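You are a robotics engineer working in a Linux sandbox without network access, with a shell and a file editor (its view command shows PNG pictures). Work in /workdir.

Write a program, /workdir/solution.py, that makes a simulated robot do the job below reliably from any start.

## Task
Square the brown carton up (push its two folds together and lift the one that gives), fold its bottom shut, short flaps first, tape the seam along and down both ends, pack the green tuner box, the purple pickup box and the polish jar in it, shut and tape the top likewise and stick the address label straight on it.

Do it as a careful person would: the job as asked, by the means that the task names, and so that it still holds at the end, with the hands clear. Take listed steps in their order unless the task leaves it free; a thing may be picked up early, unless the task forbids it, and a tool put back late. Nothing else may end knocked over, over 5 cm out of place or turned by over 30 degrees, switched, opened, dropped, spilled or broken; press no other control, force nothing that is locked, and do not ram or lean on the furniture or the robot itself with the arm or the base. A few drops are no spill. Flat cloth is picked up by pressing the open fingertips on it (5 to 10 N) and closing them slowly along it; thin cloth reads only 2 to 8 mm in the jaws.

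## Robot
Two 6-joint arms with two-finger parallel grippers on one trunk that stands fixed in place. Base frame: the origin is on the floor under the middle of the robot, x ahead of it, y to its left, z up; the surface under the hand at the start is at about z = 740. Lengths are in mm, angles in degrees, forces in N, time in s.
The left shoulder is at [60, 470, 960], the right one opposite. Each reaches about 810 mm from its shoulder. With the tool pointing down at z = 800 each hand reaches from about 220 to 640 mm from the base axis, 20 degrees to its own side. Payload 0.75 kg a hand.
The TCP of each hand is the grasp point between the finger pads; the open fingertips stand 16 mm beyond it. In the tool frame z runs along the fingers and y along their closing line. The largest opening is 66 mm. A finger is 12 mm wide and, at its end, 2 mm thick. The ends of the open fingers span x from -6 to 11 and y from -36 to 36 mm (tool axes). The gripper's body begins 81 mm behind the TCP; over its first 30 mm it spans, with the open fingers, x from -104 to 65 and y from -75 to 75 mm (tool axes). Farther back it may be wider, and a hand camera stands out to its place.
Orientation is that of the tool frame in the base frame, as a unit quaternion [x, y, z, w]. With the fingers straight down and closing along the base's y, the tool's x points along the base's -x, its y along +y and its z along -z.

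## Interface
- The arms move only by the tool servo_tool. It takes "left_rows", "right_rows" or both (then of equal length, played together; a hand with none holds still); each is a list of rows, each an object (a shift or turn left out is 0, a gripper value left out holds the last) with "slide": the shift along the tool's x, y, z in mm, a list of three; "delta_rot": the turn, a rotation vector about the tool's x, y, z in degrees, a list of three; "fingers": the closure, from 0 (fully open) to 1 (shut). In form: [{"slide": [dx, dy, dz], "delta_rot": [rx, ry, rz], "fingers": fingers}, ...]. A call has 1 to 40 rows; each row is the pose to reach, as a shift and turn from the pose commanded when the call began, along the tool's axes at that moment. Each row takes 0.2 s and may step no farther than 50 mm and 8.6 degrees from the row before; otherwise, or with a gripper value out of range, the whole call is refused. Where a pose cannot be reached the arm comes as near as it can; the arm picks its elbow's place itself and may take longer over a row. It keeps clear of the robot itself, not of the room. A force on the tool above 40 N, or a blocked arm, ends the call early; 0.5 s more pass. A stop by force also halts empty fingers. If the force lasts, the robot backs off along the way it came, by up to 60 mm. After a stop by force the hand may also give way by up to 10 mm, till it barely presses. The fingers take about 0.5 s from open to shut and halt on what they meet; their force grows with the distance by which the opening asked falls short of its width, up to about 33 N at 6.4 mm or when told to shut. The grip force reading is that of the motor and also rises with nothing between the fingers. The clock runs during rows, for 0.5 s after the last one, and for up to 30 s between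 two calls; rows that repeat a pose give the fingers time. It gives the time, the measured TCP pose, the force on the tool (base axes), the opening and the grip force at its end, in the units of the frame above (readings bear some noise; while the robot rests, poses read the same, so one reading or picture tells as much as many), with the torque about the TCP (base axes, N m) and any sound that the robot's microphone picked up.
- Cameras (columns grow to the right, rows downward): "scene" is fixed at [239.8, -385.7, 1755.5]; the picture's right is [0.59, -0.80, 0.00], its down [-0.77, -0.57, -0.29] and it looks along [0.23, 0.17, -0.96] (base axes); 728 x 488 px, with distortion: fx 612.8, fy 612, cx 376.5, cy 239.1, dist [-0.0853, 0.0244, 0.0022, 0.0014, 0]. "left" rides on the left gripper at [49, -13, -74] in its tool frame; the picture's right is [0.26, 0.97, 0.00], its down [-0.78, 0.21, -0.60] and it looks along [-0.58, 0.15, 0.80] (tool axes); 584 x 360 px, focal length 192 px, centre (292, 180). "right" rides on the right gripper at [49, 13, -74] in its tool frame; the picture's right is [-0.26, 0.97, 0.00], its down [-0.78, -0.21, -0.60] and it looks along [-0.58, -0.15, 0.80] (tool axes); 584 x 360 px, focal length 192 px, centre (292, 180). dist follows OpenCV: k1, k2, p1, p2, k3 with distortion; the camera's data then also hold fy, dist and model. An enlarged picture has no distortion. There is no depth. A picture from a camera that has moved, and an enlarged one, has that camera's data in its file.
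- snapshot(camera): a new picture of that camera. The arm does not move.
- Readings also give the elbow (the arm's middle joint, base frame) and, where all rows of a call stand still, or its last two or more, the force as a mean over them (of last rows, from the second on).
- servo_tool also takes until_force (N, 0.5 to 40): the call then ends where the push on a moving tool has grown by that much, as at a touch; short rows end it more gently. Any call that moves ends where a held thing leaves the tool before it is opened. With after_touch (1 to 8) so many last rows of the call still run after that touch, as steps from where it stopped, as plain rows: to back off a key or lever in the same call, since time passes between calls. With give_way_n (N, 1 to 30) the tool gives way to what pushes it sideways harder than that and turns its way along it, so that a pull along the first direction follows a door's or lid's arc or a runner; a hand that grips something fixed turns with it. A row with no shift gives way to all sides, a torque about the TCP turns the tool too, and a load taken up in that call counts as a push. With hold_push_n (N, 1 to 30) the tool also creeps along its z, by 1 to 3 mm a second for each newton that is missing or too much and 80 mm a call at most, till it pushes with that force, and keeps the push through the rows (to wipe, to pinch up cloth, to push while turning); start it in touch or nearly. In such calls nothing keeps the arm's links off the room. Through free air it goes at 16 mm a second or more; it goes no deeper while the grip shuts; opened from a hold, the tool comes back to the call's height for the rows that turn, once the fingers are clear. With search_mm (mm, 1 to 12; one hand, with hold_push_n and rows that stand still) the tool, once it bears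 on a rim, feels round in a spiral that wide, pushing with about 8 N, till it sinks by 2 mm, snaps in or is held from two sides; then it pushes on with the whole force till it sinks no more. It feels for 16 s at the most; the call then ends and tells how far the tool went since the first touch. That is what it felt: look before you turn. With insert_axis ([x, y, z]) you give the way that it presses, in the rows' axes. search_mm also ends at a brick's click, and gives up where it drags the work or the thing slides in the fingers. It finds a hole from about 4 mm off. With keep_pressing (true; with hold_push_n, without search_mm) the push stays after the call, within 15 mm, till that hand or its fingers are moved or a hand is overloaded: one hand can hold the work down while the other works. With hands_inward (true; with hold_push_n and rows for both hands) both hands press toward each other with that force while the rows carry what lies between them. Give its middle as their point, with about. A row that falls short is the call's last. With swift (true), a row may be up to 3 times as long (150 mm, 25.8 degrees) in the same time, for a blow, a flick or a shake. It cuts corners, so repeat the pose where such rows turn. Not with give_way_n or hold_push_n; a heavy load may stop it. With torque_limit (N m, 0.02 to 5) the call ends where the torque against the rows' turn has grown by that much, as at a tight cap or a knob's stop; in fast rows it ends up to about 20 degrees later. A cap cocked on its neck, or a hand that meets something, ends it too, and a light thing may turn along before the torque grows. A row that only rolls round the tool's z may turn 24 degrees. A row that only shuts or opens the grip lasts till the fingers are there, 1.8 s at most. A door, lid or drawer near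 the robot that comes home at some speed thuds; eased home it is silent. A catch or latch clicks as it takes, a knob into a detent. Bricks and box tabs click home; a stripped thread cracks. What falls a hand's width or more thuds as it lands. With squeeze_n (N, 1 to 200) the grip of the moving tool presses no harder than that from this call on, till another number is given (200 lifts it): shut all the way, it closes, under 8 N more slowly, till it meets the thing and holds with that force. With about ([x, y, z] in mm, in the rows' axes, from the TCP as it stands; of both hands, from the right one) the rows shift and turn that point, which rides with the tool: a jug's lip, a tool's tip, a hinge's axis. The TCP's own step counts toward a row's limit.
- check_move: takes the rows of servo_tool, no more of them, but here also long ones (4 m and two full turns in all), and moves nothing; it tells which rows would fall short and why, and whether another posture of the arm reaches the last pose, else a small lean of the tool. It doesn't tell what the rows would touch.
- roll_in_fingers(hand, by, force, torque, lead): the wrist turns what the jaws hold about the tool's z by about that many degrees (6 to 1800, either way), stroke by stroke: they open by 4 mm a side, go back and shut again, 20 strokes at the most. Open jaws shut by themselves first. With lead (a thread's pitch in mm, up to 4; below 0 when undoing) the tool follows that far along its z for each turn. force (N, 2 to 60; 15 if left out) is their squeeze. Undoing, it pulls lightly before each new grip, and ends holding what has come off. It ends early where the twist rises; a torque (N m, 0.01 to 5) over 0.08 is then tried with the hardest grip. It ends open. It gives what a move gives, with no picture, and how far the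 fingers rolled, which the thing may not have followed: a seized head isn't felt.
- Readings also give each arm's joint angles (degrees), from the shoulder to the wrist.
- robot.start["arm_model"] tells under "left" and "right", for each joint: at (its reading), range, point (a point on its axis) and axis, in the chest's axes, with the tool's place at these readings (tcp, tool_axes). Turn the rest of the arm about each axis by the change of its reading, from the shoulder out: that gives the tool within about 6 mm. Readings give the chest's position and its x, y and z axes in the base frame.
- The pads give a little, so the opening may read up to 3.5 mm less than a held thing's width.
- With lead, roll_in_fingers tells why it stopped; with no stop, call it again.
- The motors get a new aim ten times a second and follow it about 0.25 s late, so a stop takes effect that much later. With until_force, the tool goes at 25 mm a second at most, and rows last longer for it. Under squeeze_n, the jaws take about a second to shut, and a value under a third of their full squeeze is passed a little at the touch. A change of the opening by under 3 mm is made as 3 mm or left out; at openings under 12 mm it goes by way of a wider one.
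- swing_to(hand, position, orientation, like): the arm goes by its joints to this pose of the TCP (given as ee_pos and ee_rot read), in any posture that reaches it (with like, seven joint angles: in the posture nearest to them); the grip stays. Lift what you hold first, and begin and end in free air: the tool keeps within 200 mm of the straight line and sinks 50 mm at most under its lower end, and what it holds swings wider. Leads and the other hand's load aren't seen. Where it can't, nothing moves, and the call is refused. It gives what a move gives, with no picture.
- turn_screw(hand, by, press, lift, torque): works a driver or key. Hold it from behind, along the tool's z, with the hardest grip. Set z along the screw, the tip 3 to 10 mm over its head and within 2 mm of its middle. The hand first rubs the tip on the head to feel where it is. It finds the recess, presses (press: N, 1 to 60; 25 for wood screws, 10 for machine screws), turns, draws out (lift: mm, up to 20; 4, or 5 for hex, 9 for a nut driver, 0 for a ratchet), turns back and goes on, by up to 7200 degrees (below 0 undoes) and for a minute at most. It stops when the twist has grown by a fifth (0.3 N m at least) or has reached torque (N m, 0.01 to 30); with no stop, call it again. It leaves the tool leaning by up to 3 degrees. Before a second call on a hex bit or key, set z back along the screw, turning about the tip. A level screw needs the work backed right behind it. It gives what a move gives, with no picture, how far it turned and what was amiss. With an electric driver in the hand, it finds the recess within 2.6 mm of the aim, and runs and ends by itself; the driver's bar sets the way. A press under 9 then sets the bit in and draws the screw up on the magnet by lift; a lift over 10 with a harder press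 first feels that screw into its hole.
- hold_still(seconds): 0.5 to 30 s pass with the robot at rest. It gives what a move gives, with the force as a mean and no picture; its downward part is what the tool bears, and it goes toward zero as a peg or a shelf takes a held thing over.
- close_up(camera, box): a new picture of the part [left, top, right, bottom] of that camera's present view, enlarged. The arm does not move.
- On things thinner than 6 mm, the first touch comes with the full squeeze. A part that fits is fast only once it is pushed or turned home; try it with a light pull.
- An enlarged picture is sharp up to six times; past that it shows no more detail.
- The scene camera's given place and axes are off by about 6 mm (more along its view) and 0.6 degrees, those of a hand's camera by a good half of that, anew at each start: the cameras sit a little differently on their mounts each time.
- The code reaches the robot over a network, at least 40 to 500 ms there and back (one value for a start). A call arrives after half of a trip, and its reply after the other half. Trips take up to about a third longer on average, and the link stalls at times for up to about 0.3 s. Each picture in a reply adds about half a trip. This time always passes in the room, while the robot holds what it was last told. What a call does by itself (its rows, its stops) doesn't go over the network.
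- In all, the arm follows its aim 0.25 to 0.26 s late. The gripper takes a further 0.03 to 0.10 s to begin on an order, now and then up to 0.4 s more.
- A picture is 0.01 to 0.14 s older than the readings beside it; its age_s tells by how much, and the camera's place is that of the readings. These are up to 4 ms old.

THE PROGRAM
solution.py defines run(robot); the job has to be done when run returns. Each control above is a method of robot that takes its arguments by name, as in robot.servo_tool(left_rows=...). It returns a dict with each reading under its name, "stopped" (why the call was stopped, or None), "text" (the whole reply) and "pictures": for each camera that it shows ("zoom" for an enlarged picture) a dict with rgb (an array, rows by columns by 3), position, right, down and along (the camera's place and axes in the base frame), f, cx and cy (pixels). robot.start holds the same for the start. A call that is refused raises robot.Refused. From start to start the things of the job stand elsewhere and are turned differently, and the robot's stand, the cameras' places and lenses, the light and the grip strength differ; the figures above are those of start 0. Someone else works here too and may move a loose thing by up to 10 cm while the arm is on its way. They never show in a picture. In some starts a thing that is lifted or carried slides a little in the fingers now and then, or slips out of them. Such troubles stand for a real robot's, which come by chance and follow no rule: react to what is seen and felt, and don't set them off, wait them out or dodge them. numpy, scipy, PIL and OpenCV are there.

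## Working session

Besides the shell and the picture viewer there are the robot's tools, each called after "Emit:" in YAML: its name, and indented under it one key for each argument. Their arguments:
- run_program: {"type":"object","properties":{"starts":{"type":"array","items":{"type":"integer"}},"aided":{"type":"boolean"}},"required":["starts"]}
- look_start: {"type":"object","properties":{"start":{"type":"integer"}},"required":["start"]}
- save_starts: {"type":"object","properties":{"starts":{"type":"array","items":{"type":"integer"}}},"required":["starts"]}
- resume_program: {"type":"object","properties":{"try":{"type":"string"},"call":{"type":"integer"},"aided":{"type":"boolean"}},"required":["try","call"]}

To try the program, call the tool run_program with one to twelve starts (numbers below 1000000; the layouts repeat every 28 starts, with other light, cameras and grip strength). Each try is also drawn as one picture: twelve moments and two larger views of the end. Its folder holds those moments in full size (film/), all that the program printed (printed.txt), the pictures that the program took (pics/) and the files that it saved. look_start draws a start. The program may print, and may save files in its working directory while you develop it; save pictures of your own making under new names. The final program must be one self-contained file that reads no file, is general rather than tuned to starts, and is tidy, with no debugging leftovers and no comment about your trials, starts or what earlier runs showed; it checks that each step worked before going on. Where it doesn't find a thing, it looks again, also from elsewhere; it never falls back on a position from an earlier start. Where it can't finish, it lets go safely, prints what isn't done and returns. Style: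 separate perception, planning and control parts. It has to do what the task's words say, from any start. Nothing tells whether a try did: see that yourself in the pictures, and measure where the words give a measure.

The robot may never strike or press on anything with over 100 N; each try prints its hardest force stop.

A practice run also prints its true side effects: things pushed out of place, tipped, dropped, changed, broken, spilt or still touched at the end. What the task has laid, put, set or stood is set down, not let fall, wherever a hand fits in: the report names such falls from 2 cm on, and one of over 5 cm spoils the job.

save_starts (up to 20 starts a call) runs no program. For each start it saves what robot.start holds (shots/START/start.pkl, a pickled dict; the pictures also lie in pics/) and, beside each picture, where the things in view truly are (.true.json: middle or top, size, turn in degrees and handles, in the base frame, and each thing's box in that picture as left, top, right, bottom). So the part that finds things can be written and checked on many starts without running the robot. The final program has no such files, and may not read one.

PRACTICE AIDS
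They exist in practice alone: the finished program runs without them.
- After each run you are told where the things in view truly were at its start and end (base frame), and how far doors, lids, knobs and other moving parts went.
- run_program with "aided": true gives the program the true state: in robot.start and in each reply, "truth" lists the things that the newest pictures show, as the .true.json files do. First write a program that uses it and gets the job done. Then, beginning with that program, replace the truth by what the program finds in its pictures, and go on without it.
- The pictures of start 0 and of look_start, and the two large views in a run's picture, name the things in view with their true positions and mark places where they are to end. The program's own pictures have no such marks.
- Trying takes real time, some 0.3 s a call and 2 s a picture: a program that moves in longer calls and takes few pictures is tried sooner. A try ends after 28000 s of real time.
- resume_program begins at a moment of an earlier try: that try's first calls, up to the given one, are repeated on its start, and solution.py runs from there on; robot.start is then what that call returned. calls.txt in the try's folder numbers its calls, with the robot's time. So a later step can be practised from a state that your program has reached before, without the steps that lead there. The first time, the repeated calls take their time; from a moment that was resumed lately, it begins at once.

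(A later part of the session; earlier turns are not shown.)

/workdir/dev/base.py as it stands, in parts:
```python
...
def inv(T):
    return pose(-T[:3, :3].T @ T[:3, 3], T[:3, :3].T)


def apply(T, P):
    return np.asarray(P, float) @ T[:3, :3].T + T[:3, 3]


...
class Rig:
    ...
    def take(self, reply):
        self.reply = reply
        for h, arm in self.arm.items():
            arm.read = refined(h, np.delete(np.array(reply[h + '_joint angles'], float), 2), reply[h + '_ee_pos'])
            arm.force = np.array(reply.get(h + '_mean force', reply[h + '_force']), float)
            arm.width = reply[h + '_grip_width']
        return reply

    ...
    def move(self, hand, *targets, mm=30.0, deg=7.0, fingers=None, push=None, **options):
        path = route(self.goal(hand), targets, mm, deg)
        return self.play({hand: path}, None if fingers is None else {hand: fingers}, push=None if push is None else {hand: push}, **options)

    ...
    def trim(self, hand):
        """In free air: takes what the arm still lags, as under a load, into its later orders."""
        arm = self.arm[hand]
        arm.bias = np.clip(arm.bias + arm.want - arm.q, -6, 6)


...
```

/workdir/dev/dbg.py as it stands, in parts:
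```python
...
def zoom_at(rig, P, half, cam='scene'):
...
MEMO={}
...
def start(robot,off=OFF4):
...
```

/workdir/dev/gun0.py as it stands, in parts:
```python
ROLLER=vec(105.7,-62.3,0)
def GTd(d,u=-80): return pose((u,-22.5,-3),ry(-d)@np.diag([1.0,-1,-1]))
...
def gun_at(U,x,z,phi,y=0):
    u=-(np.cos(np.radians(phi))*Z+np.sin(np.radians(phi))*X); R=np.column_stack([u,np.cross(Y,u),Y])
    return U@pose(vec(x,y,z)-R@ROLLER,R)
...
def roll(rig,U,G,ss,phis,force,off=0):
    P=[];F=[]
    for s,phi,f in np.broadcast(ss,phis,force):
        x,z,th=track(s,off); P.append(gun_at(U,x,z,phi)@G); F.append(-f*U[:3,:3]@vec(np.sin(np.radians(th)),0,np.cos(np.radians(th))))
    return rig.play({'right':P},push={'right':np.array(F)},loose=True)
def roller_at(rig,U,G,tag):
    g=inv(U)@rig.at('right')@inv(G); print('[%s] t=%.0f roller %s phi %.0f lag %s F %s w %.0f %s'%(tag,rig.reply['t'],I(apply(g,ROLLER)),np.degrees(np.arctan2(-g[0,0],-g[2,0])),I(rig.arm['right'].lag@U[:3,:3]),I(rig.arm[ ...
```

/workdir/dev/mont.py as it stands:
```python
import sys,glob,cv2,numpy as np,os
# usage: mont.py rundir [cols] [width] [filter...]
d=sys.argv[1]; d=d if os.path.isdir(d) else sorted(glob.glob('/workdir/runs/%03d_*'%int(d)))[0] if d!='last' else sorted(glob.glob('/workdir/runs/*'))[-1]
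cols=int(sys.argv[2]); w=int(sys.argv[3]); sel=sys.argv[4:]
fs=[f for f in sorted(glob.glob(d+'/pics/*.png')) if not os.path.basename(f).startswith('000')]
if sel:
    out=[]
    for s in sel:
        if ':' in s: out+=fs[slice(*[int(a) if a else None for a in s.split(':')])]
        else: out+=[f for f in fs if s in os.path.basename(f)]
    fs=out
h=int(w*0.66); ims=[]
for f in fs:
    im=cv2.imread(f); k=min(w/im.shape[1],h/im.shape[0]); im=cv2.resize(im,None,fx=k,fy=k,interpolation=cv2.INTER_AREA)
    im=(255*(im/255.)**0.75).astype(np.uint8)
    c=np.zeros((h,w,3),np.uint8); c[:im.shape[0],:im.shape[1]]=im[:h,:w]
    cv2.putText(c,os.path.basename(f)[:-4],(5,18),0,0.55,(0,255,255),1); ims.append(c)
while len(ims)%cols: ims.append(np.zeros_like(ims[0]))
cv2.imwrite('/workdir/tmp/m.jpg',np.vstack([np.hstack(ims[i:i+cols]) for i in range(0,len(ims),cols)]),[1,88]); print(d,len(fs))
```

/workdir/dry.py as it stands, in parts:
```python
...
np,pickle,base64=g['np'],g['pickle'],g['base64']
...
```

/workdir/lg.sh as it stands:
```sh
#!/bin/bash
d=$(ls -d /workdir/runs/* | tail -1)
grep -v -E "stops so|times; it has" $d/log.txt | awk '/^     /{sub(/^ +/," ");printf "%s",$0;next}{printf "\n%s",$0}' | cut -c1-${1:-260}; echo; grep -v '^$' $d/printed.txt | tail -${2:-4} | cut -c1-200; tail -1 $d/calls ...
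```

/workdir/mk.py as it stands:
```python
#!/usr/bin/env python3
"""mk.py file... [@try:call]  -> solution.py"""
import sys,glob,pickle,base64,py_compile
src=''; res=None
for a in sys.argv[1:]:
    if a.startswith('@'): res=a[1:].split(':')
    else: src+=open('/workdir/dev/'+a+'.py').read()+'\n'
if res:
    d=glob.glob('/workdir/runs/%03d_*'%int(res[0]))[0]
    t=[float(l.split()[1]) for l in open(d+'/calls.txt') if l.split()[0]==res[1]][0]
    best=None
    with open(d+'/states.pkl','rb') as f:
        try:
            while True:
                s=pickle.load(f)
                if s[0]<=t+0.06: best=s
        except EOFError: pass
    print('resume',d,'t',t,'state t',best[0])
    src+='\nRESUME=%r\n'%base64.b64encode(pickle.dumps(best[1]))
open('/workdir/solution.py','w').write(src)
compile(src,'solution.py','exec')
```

View /workdir/tmp/m.jpg

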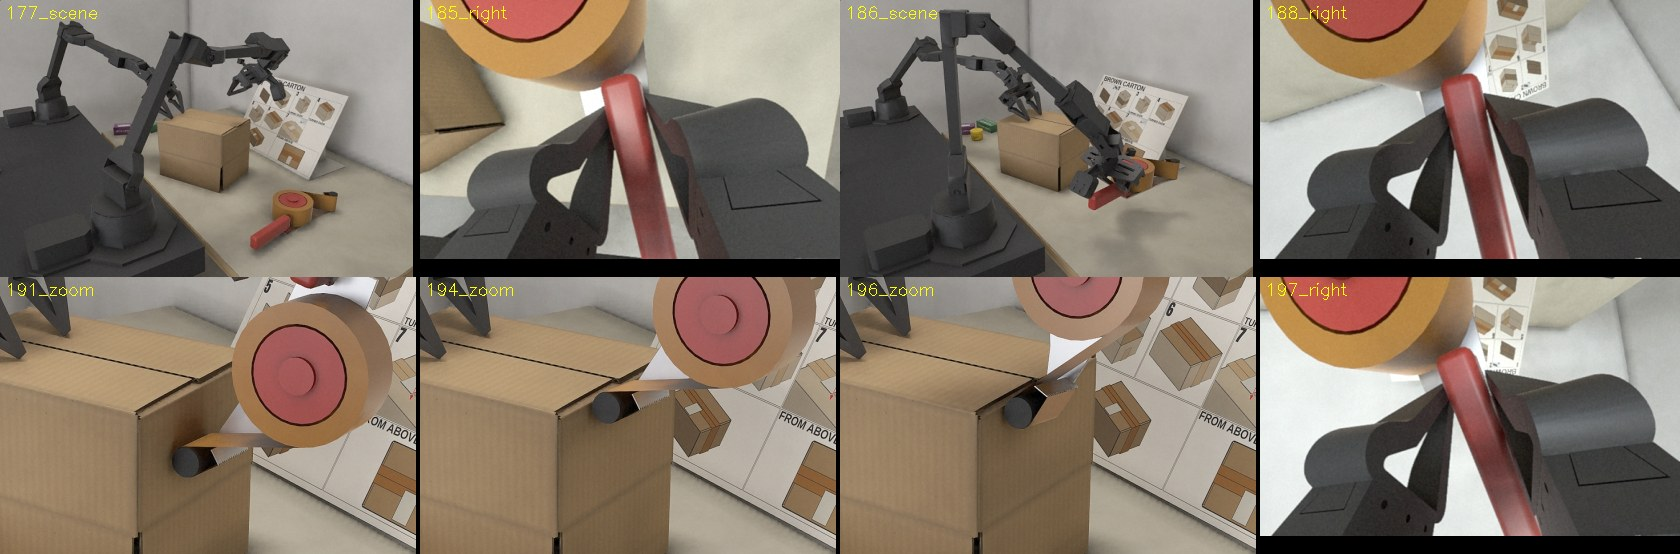

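```bash
cd /workdir; grep -E " 24[6-8]\.[0-9] s" runs/042_start4/calls.txt | cut -c1-40
cat > dev/e7.py <<'E'
def run(robot):
    rig=start(robot); U=MEMO['U']; G=GTd(29.5); arm=rig.arm['right']; arm.load=[(3,apply(inv(G),(-15,-8,0)),-3.0*Z)]; arm.point=apply(inv(G),ROLLER); arm.bias[:]=0
    rig.move('right',gun_at(U,-165,45,0)@G,gun_at(U,-105,40,12)@G); rig.trim('right'); roller_at(rig,U,G,'above')
    for phi,f in ((12,18),(-22,10),(-40,10)):
        roll(rig,U,G,[-100]*2,phi,0,15); roll(rig,U,G,[-100]*6,phi,np.linspace(0,f,6)); rig.take(robot.hold_still(seconds=2)); roller_at(rig,U,G,'pressed'); zoom_at(rig,apply(U,(-90,0,10)),70)
        roll(rig,U,G,np.linspace(-100,-55,8),np.linspace(phi,max(phi,-15),8),f); roller_at(rig,U,G,'rolled'); zoom_at(rig,apply(U,(-90,0,10)),70)
        roll(rig,U,G,[-55]*2,max(phi,-15),0,15)
E
./mk.py base geo dbg sq gun0 e7 @42:145; ./dry.py
```

```text
145 247.0 s servo_tool
146 247.3 s snapshot
147 248.6 s servo_tool
resume /workdir/runs/042_start4 t 247.0 state t 247.0
[above] t=2 roller -103,0,37 phi 12 lag -2,1,3 F 0,0,0 w 22 
[pressed] t=6 roller -102,22,-19 phi 12 lag 2,-5,38 F 0,0,0 w 22 
     ~ C 356,-199,876 y-67.0 t90; gun 529,-399,986 y141.0 t82; wall 88; Blrfb 89,89,90,89
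[rolled] t=8 roller -58,18,-13 phi 12 lag 2,-3,31 F 0,0,0 w 22 
     ~ C 356,-199,876 y-67.0 t90; gun 529,-399,986 y141.0 t82; wall 88; Blrfb 89,89,90,89
unreachable right [[ 41  -9 104 -41  33  34]
 [  2  -7 109  59  35 -45]
 [  2  -7 109  59  35 -45]]
Traceback (most recent call last):
  File "/workdir/./dry.py", line 31, in <module>
    try: g['run'](Mock()); print('dry ok')
         ~~~~~~~~^^^^^^^^
  File "<string>", line 716, in run
  File "<string>", line 708, in roll
  File "<string>", line 262, in play
sol.Trouble: the right hand cannot reach
```

```bash
cd /workdir; sed -i "s/roll(rig,U,G,\[-100\]\*2,phi,0,15); roll/rig.move('right',gun_at(U,-100,33,phi)@G); roll/" dev/e7.py; ./mk.py base geo dbg sq gun0 e7 @42:145; ./dry.py
```

```text
resume /workdir/runs/042_start4 t 247.0 state t 247.0
dry ok
```

Emit:
resume_program:
  try: "042_start4"
  call: 145
  aided: true

```text
start 4: the program ran to its end; ended at 281 s after 23 calls; force stops 0; side effects: parts carton back bottom is still touched; parts carton front bottom is still touched; pc gun is still touched; picture: runs/043_start4/film.png
truly, at the start (base frame, mm): brown carton middle [445.0, -115.0, 742.0], turned -90.0 degrees; green tuner box middle [444.0, 108.0, 757.0], turned 102.0 degrees; brown carton inside top [400.0, -115.0, 828.0], turned -90.0 degrees; purple pickup box middle [332.0, 126.0, 759.0], turned 155.0 degrees; polish jar middle [353.0, 249.0, 761.0], turned -56.0 degrees; address label middle [516.0, 125.0, 815.0], turned -90.0 degrees; label feeder middle [576.0, 125.0, 777.0], turned -90.0 degrees; brown carton left bottom flap middle [355.0, -80.0, 749.0], turned to 0.0 degrees (shut 90.0, open 0.0); brown carton front bottom flap middle [351.0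, -115.0, 742.0], turned to 0.0 degrees (shut 90.0, open 0.0); brown carton back bottom flap middle [351.0, -285.0, 752.0], turned to 0.0 degrees (shut 90.0, open 0.0); brown carton left wall middle [445.0, -80.0, 749.0], turned to 2.0 degrees (shut 90.0, open 0.0); brown carton back wall middle [445.0, -285.0, 752.0], turned to 178.0 degrees (shut 90.0, open 0.0); brown carton right bottom flap middle [355.0, -320.0, 745.0], turned to -0.0 degrees (shut 90.0, open 0.0); brown carton right wall middle [445.0, -320.0, 745.0], turned to 2.0 degrees (shut 90.0, open 0.0); brown carton left top flap middle [535.0, -80.0, 749.0], turned to 0.0 degrees (shut 90.0, open 0.0); brown carton front top flap middle [539.0, -115.0, 742.0], turned to 0.0 degrees (shut 90.0, open 0.0)
truly, at the end (base frame, mm): brown carton middle [355.0, -201.0, 876.0], turned -67.0 degrees; green tuner box middle [441.0, 341.0, 757.0], turned 103.0 degrees; brown carton inside top [435.0, -166.0, 921.0], turned -67.0 degrees; purple pickup box middle [333.0, 351.0, 759.0], turned 156.0 degrees; polish jar middle [353.0, 249.0, 761.0], turned -56.0 degrees; brown carton left bottom flap middle [403.0, -97.0, 923.0], turned to 90.0 degrees (shut 90.0, open 0.0); brown carton front bottom flap middle [395.0, -183.0, 927.0], turned to 90.3 degrees (shut 90.0, open 0.0); brown carton back bottom flap middle [477.0, -154.0, 927.0], turned to 90.3 degrees (shut 90.0, open 0.0); red tape gun middle [493.0, -301.0, 1074.0], turned 111.0 degrees; brown carton left wall middle [387.0, -57.0, 876.0], turned to 88.2 degrees (shut 90.0, open 0.0); brown carton right bottom flap middle [468.0, -240.0, 923.0], turned to 90.0 degrees (shut 90.0, open 0.0); brown carton back wall middle [516.0, -136.0, 876.0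], turned to 91.8 degrees (shut 90.0, open 0.0); brown carton right wall middle [484.0, -280.0, 876.0], turned to 88.2 degrees (shut 90.0, open 0.0); brown carton front top flap middle [356.0, -200.0, 783.0], turned to 1.4 degrees (shut 90.0, open 0.0); brown carton right top flap middle [484.0, -280.0, 786.0], turned to -0.0 degrees (shut 90.0, open 0.0); leaflet middle [784.0, -200.0, 873.0], turned -90.0 degrees
truly, parts that move: brown carton left bottom flap turns from 90 (shut) to 0 (open) degrees: 0 at the start, 0 to 90 on the way, 90 at the end; brown carton front bottom flap turns from 90 (shut) to 0 (open) degrees: 0 at the start, 0 to 90.3 on the way, 90.3 at the end; brown carton back bottom flap turns from 90 (shut) to 0 (open) degrees: 0 at the start, 0 to 90.3 on the way, 90.3 at the end; brown carton left wall turns from 90 (shut) to 0 (open) degrees: 2 at the start, 2 to 88.2 on the way, 88.2 at the end; brown carton back wall turns from 90 (shut) to 0 (open) degrees: 178 at the start, 91.8 to 178 on the way, 91.8 at the end; brown carton right bottom flap turns from 90 (shut) to 0 (open) degrees: -0 at the start, -0 to 90 on the way, 90 at the end; brown carton right wall turns from 90 (shut) to 0 (open) degrees: 2 at the start, 2 to 88.2 on the way, 88.2 at the end; brown carton left top flap turns from 90 (shut) to 0 (open) degrees: 0 at the start, 0 to 0 on the way, 0 at the end
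```

```bash
cd /workdir; ./lg.sh 200; python3 dev/mont.py last 3 480 zoom
```

```text
[above] t=249 roller -101,6,23 phi 11 lag 0,1,17 F -3,11,-11 w 22 
[pressed] t=255 roller -101,0,17 phi 13 lag -2,0,1 F 2,-10,23 w 22  ~ C 354,-200,876 y-67.0 t90; gun 487,-281,1089 y-65.0 t90; wall 88; Blrfb 90,90,90,90; Tlrfb -,0,1,-
[rolled] t=258 roller -71,7,17 phi 15 lag 7,-4,1 F -6,9,10 w 22  heard: rip ~ C 354,-201,876 y-67.0 t90; gun 469,-251,1090 y-66.0 t90; wall 88; Blrfb 90,90,90,90; Tlrfb -,0,2,-
[pressed] t=266 roller -108,4,12 phi -21 lag 5,-3,3 F 0,-2,9 w 22  ~ C 355,-201,876 y-67.0 t90; gun 517,-359,1047 y113.0 t90; wall 88; Blrfb 90,90,90,90; Tlrfb -,0,1,-
[rolled] t=269 roller -62,5,12 phi -13 lag 2,-3,3 F -5,-10,7 w 22  heard: rip, rip ~ C 355,-201,876 y-67.0 t90; gun 492,-301,1059 y114.0 t90; wall 88; Blrfb 90,90,90,90; Tlrfb -,0,1,-
[pressed] t=277 roller -106,4,8 phi -38 lag 2,-2,4 F -2,-1,8 w 23  ~ C 355,-201,876 y-67.0 t90; gun 528,-382,1008 y113.0 t90; wall 88; Blrfb 90,90,90,90; Tlrfb -,0,1,-
[rolled] t=280 roller -61,9,9 phi -13 lag 1,-3,7 F -1,0,-2 w 23  heard: rip, rip ~ C 355,-201,876 y-67.0 t90; gun 490,-300,1056 y115.0 t89; wall 88; Blrfb 90,90,90,90; Tlrfb -,0,1,-

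168 280.9 s servo_tool
/workdir/runs/043_start4 6
```

View /workdir/tmp/m.jpg

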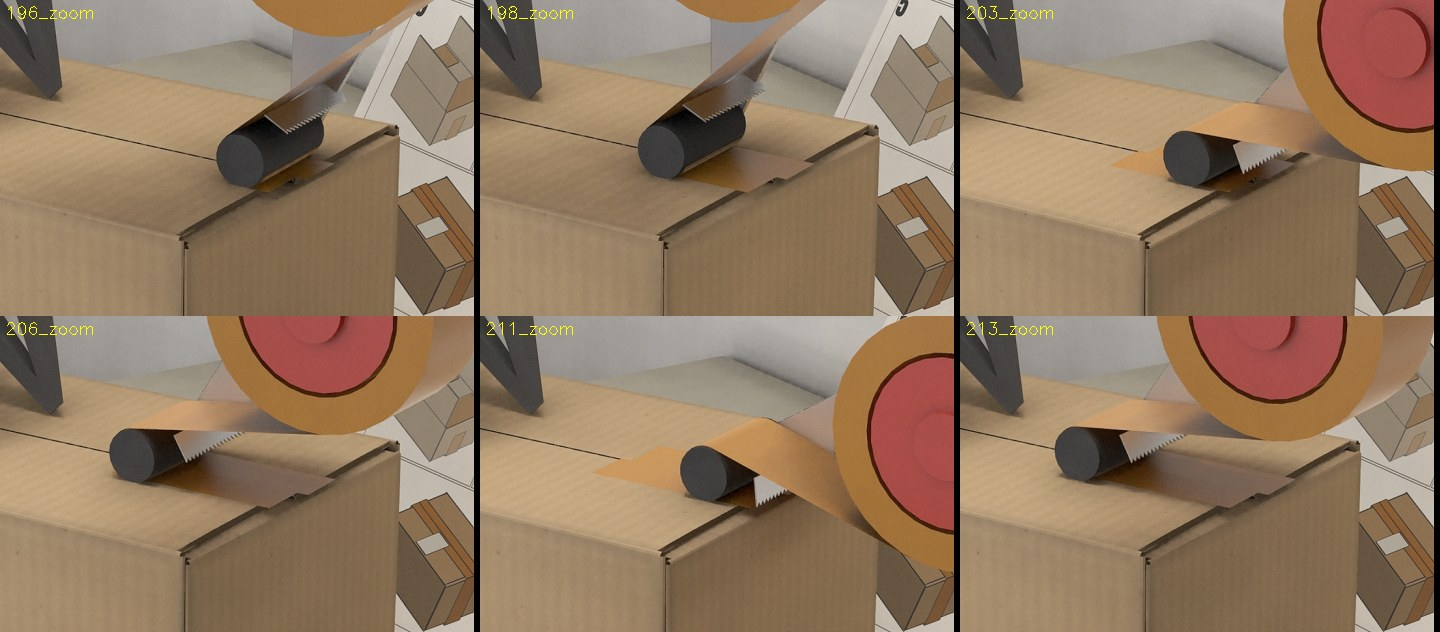

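```bash
cd /workdir; ls; ls dev runs | head -120; wc -l dev/*.py
```

```text
__pycache__
dev
dry.py
lg.sh
mk.py
mk.sh
pics
runs
shots
sim.sh
solution.py
start0
tmp
dev:
base.py
base_old.py
bird.py
camerr.py
dbg.py
e1.py
e2.py
e3.py
e4.py
e5.py
e6.py
e7.py
fitcam.py
fitcam2.py
fitj.py
fitj2.py
geo.py
gun0.py
gungeo.py
lay.py
mont.py
plat.py
sq.py
viewcal.py

runs:
003_start0
004_start4
005_start4
006_start4
007_start4
008_start4
009_start4
010_start4
011_start4
012_start4
013_start4
014_start4
015_start4
016_start4
017_start11
017_start2
017_start4
018_start4
019_start4
020_start4
021_start4
022_start4
023_start4
024_start4
025_start4
026_start4
027_start4
028_start4
029_start4
030_start4
031_start4
032_start4
033_start4
034_start4
035_start4
036_start4
037_start4
038_start4
039_start4
040_start4
041_start4
042_start4
043_start4
  361 dev/base.py
  253 dev/base_old.py
   26 dev/bird.py
   27 dev/camerr.py
  104 dev/dbg.py
   18 dev/e1.py
    6 dev/e2.py
   11 dev/e3.py
   12 dev/e4.py
   35 dev/e5.py
   18 dev/e6.py
    7 dev/e7.py
   48 dev/fitcam.py
   27 dev/fitcam2.py
   32 dev/fitj.py
   30 dev/fitj2.py
  117 dev/geo.py
   20 dev/gun0.py
   23 dev/gungeo.py
   16 dev/lay.py
   19 dev/mont.py
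   10 dev/plat.py
  104 dev/sq.py
   13 dev/viewcal.py
 1337 total
```

```bash
cd /workdir; cat dev/base.py
```

```text
import re

import numpy as np
import cv2
from scipy.optimize import least_squares
from scipy.spatial.transform import Rotation

HANDS = ('left', 'right')
SIDE = {'left': 1.0, 'right': -1.0}
TABLE = 740.0
X, Y, Z = np.eye(3)


def vec(*a):
    return np.array(a, float)


def unit(v):
    v = np.asarray(v, float)
    return v / np.linalg.norm(v)


def rot(axis, deg):
    return Rotation.from_rotvec(unit(axis) * np.radians(deg)).as_matrix()


def rotvec(R):
    return np.degrees(Rotation.from_matrix(R).as_rotvec())


def from_rotvec(v):
    return Rotation.from_rotvec(np.radians(v)).as_matrix()


def pose(p=(0, 0, 0), R=None):
    T = np.eye(4)
    T[:3, 3] = p
    if R is not None:
        T[:3, :3] = R
    return T


def inv(T):
    return pose(-T[:3, :3].T @ T[:3, 3], T[:3, :3].T)


def apply(T, P):
    return np.asarray(P, float) @ T[:3, :3].T + T[:3, 3]


def shifted(T, d):
    return pose(T[:3, 3] + d, T[:3, :3])


def aim(along, closing):
    """Tool axes with the fingers along one direction and the jaws' line nearest to another."""
    z = unit(along)
    y = unit(np.asarray(closing, float) - z * np.dot(closing, z))
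    return np.column_stack([np.cross(y, z), y, z])


def blend(A, B, t):
    return pose(A[:3, 3] * (1 - t) + B[:3, 3] * t,
                A[:3, :3] @ from_rotvec(t * rotvec(A[:3, :3].T @ B[:3, :3])))


def gap(A, B):
    return np.linalg.norm(A[:3, 3] - B[:3, 3]), np.linalg.norm(rotvec(A[:3, :3].T @ B[:3, :3]))


LOW = vec(-175, -104, 2, -175, -105, -175)
HIGH = vec(175, 70, 178, 175, 126, 175)
UPPER, FORE, HAND = vec(60, 0, 300), 300.0, 200.0


def rz(d):
    c, s = np.cos(np.radians(d)), np.sin(np.radians(d))
    return np.array([[c, -s, 0], [s, c, 0], [0, 0, 1.0]])


def ry(d):
    c, s = np.cos(np.radians(d)), np.sin(np.radians(d))
    return np.array([[c, 0, s], [0, 1.0, 0], [-s, 0, c]])


def links(hand, q):
    """Frames of the upper arm, the forearm, the wrist and the tool."""
    s = SIDE[hand]
    base = rz(-s * q[0])
    upper = pose((60, 470 * s, 960), base @ ry(q[1]))
    fore = pose(apply(upper, UPPER), base @ ry(q[1] + q[2]))
    wrist = pose(apply(fore, (0, 0, FORE)), fore[:3, :3] @ rz(-s * q[3]) @ ry(q[4]))
    tool = pose(apply(wrist, (0, 0, HAND)), wrist[:3, :3] @ rz(-s * q[5]))
    return upper, fore, wrist, tool


def forward(hand, q):
    return links(hand, q)[3]


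def postures(hand, T):
    """Joint angles that give a tool pose, whether within the joints' ranges or not."""
    s = SIDE[hand]
    w = T[:3, 3] - HAND * T[:3, 2] - (60, 470 * s, 960)
    q1 = -s * np.degrees(np.arctan2(w[1], w[0]))
    r, a = np.hypot(w[0], w[1]), np.linalg.norm(UPPER)
    d = np.hypot(r, w[2])
    c = (d * d - a * a - FORE * FORE) / (2 * a * FORE)
    if abs(c) > 1:
        return []
    bend = np.arccos(c)
    lean = np.arctan2(r, w[2]) - np.arctan2(FORE * np.sin(bend), a + FORE * np.cos(bend))
    crank = np.arctan2(UPPER[0], UPPER[2])
    q2, q3 = np.degrees(lean - crank), np.degrees(bend + crank)
    M = (rz(-s * q1) @ ry(q2 + q3)).T @ T[:3, :3]
    out = []
    for k in (1, -1):
        q5 = k * np.degrees(np.arccos(np.clip(M[2, 2], -1, 1)))
        q4 = np.degrees(np.arctan2(k * M[1, 2], k * M[0, 2]))
        q6 = np.degrees(np.arctan2(k * M[2, 1], -k * M[2, 0]))
        out.append(vec(q1, q2, q3, -s * q4, q5, -s * q6))
    return out


def margin(q):
    return float(np.min(np.minimum(q - LOW, HIGH - q)))


def posture(hand, T):
    """The joint angles for a tool pose, with the wrist bent the usual way if its ranges allow."""
    for q in postures(hand, T):
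        if margin(q) > 0:
            return q
    raise Trouble('the %s hand cannot reach' % hand)


def line(A, B, mm=30.0, deg=7.0):
    d, a = gap(A, B)
    n = max(1, int(np.ceil(max(d / mm, a / deg))))
    return [blend(A, B, (i + 1) / n) for i in range(n)]


class Trouble(Exception):
    """A step that did not work."""


def follow(hand, path, q):
    """The joint angles along a path for an arm that begins at q; None where it is out of reach."""
    out = []
    for T in path:
        qs = postures(hand, T)
        if not qs:
            return None
        q = min(qs, key=lambda c: np.abs(c - q)[3:].sum())
        out.append(q)
    return np.array(out)


STIFFNESS = vec(2.5, 5.0, 4.0, 1.0, 1.5, 0.5)


def torques(hand, q, loads):
    """Joint torques in N m from forces, each given as (link, point in the link's frame, force)."""
    frames, s = links(hand, q), SIDE[hand]
    upper, fore, wrist, tool = frames
    axes = np.array([-s * Z, upper[:3, 1], upper[:3, 1], -s * fore[:3, 2], wrist[:3, 1], -s * tool[:3, 2]])
    points = np.array([F[:3, 3] for F in (upper, upper, fore, wrist, wrist, tool)])
    total = np.zeros(6)
    for link, point, force in loads:
        n = (2, 4, 5, 6)[link]
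        total[:n] += (axes * np.cross(apply(frames[link], point) - points, force)).sum(1)[:n] / 1000
    return total


WEIGHTS = [(0, (20, 0, 205), -7.75 * Z), (1, (0, 0, 186), -7.16 * Z), (2, (0, 0, 46), -1.13 * Z), (3, (-5, 0, -90), -5.89 * Z)]


def refined(hand, q, position):
    """Joint readings, made to agree with the finer reading of the hand's position."""
    p = forward(hand, q)[:3, 3]
    J = np.column_stack([(forward(hand, q + 0.1 * e)[:3, 3] - p) / 0.1 for e in np.eye(6)])
    return q + J.T @ np.linalg.solve(J @ J.T + np.eye(3), np.asarray(position, float) - p)


class Arm:
    """One arm: where it truly is, where it is wanted, and the order that makes up for offsets, sag and friction."""

    def __init__(self, hand):
        self.hand = hand
        self.offset = np.zeros(6)
        self.bias = np.zeros(6)
        self.drag = np.zeros(6)
        self.push, self.point, self.load = np.zeros(3), vec(0, 0, 16), []
        self.read = self.want = self.sent = None

    @property
    def q(self):
        return self.read + self.offset

    @property
    def at(self):
        return forward(self.hand, self.q)

    @property
    def goal(self):
        return forward(self.hand, self.want)

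    @property
    def lag(self):
        return self.goal[:3, 3] - self.at[:3, 3]

    def stay(self):
        self.want, self.sent, self.drag, self.push = self.q, forward(self.hand, self.read), np.zeros(6), np.zeros(3)

    def order(self, q, drag, push):
        weight = torques(self.hand, q, WEIGHTS)
        sag = vec(0, 0.17, -0.1, 0, 0, 0) - vec(0, 0.25, 0, 0.79, 1.0, 0) * weight
        friction = vec(0.2, 0.56 + 0.07 * abs(weight[1]), 0.4, 0.23, 0.24, 0.2)
        effort = torques(self.hand, q, [(3, self.point, push)] + self.load) / STIFFNESS
        return np.clip(q - self.offset + sag + effort + self.bias + drag * friction, LOW + 0.3, HIGH - 0.3)

    def orders(self, qs, pushes):
        want, drag, out = self.want, self.drag, []
        for q, push in zip(qs, pushes):
            drag = np.clip(drag + (q - want) / 0.25, -1, 1)
            want = q
            out.append((want, drag, push, forward(self.hand, self.order(q, drag, push))))
        return out


class Rig:
    """The two arms, driven by true poses."""

    def __init__(self, robot):
        self.robot = robot
        self.arm = {h: Arm(h) for h in HANDS}
        self.take(robot.start)
        for arm in self.arm.values():
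            arm.stay()

    def take(self, reply):
        self.reply = reply
        for h, arm in self.arm.items():
            arm.read = refined(h, np.delete(np.array(reply[h + '_joint angles'], float), 2), reply[h + '_ee_pos'])
            arm.force = np.array(reply.get(h + '_mean force', reply[h + '_force']), float)
            arm.width = reply[h + '_grip_width']
        return reply

    def goal(self, hand):
        return self.arm[hand].goal

    def at(self, hand):
        return self.arm[hand].at

    def play(self, paths, fingers=None, **options):
        """Takes the hands through their poses, one pose a row."""
        joints = {}
        for h, path in paths.items():
            qs = follow(h, path, self.arm[h].want)
            if qs is None or min(margin(q) for q in qs) < 0 or np.abs(np.diff(np.vstack([self.arm[h].want, qs]), axis=0)).max() > 90:
                print('unreachable', h, None if qs is None else np.vstack([self.arm[h].want, qs]).round().astype(int))
                raise Trouble('the %s hand cannot reach' % h)
            joints[h] = list(qs)
        return self.drive(joints, fingers, **options)

    def drive(self, joints, fingers=None, push=None, loose=False, **options):
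        """Plays joint angles; push gives the force that a hand is to exert at the end, or one for each row."""
        n, plan = max(len(qs) for qs in joints.values()), {}
        for h, qs in joints.items():
            arm = self.arm[h]
            forces = np.asarray((push or {}).get(h, arm.push), float)
            forces = np.linspace(arm.push, forces, n + 1)[1:] if forces.ndim == 1 else forces
            plan[h] = arm.orders(qs + qs[-1:] * (n - len(qs)), forces)
        steps, grips, last = [], [], {h: self.arm[h].sent for h in plan}
        for i in range(n):
            k = max(len(line(last[h], plan[h][i][3], 48.0, 8.3)) for h in plan)
            steps += [{h: (*plan[h][i][:3], blend(last[h], plan[h][i][3], (j + 1) / k)) for h in plan} for j in range(k)]
            grips += [{h: {'fingers': float(np.ravel(f)[min(i, np.size(f) - 1)])} for h, f in (fingers or {}).items()}] * k
            last = {h: plan[h][i][3] for h in plan}
        first = 0
        while first < len(steps):
            part, rows = steps[first:first + 40], {}
            for h in plan:
                moves = [inv(self.arm[h].sent) @ step[h][3] for step in part]
                rows[h + '_rows'] = [{'slide': D[:3, 3].tolist(), 'delta_rot': rotvec(D[:3, :3]).tolist(), **grip.get(h, {})}
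                                     for D, grip in zip(moves, grips[first:])]
            reply = self.take(self.robot.servo_tool(**rows, **options))
            stop = reply['stopped']
            row = re.search(r'row (\d+)', stop or '')
            done = min(int(row.group(1)), len(part)) if row else len(part)
            first += done
            for h in plan:
                arm = self.arm[h]
                arm.want, arm.drag, arm.push, arm.sent = part[done - 1][h]
                if stop and (len(plan) == 1 or h in stop or not row):
                    arm.stay()
            if stop and not (loose and 'left the tool' in stop):
                break
        return reply

    def move(self, hand, *targets, mm=30.0, deg=7.0, fingers=None, push=None, **options):
        path = route(self.goal(hand), targets, mm, deg)
        return self.play({hand: path}, None if fingers is None else {hand: fingers}, push=None if push is None else {hand: push}, **options)

    def touch(self, hand, way, distance, give=4.0, step=3.0):
        """Steps on from free air till the hand stays behind by give; tells whether it met something."""
        arm, way = self.arm[hand], unit(way)
        least = np.inf
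        for _ in range(int(np.ceil(distance / step))):
            self.move(hand, shifted(arm.goal, step * way))
            least = min(least, arm.lag @ way)
            if self.reply['stopped'] or arm.lag @ way > least + give:
                return True
        return False

    def both(self, L, R, mm=30.0, deg=7.0, fingers=None, **options):
        ends = {'left': L, 'right': R}
        n = max(len(line(self.goal(h), T, mm, deg)) for h, T in ends.items())
        return self.play({h: [blend(self.goal(h), T, (i + 1) / n) for i in range(n)] for h, T in ends.items()}, fingers, **options)

    def grip(self, hand, closure, rows=3, **options):
        return self.drive({hand: [self.arm[hand].want] * rows}, {hand: closure}, **options)

    def swing(self, hand, q):
        arm = self.arm[hand]
        drag = np.clip((q - arm.q) / 0.25, -1, 1)
        order = arm.order(q, drag, np.zeros(3))
        T = forward(hand, order)
        reply = self.take(self.robot.swing_to(hand=hand, position=T[:3, 3].tolist(), like=np.insert(order, 2, 0.0).tolist(),
                                              orientation=Rotation.from_matrix(T[:3, :3]).as_quat().tolist()))
        arm.want, arm.drag, arm.push, arm.sent = q, drag, np.zeros(3), T
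        if reply['stopped']:
            arm.stay()
        return reply

    def trim(self, hand):
        """In free air: takes what the arm still lags, as under a load, into its later orders."""
        arm = self.arm[hand]
        arm.bias = np.clip(arm.bias + arm.want - arm.q, -6, 6)


def route(A, targets, mm=30.0, deg=7.0):
    path = []
    for B in targets:
        path += line(A, B, mm, deg)
        A = B
    return path


def tip_pose(P, R):
    """The tool pose that has the fingertips' middle at P."""
    return pose(np.asarray(P, float) - 16.0 * R[:, 2], R)


def joint_line(hand, qa, qb, deg=5.0):
    n = max(1, int(np.ceil(np.abs(qb - qa).max() / deg)))
    while True:
        path = [forward(hand, qa + (qb - qa) * i / n) for i in range(n + 1)]
        if all(d < 45 and a < 8 for d, a in (gap(A, B) for A, B in zip(path, path[1:]))):
            return path[1:]
        n += 1
```

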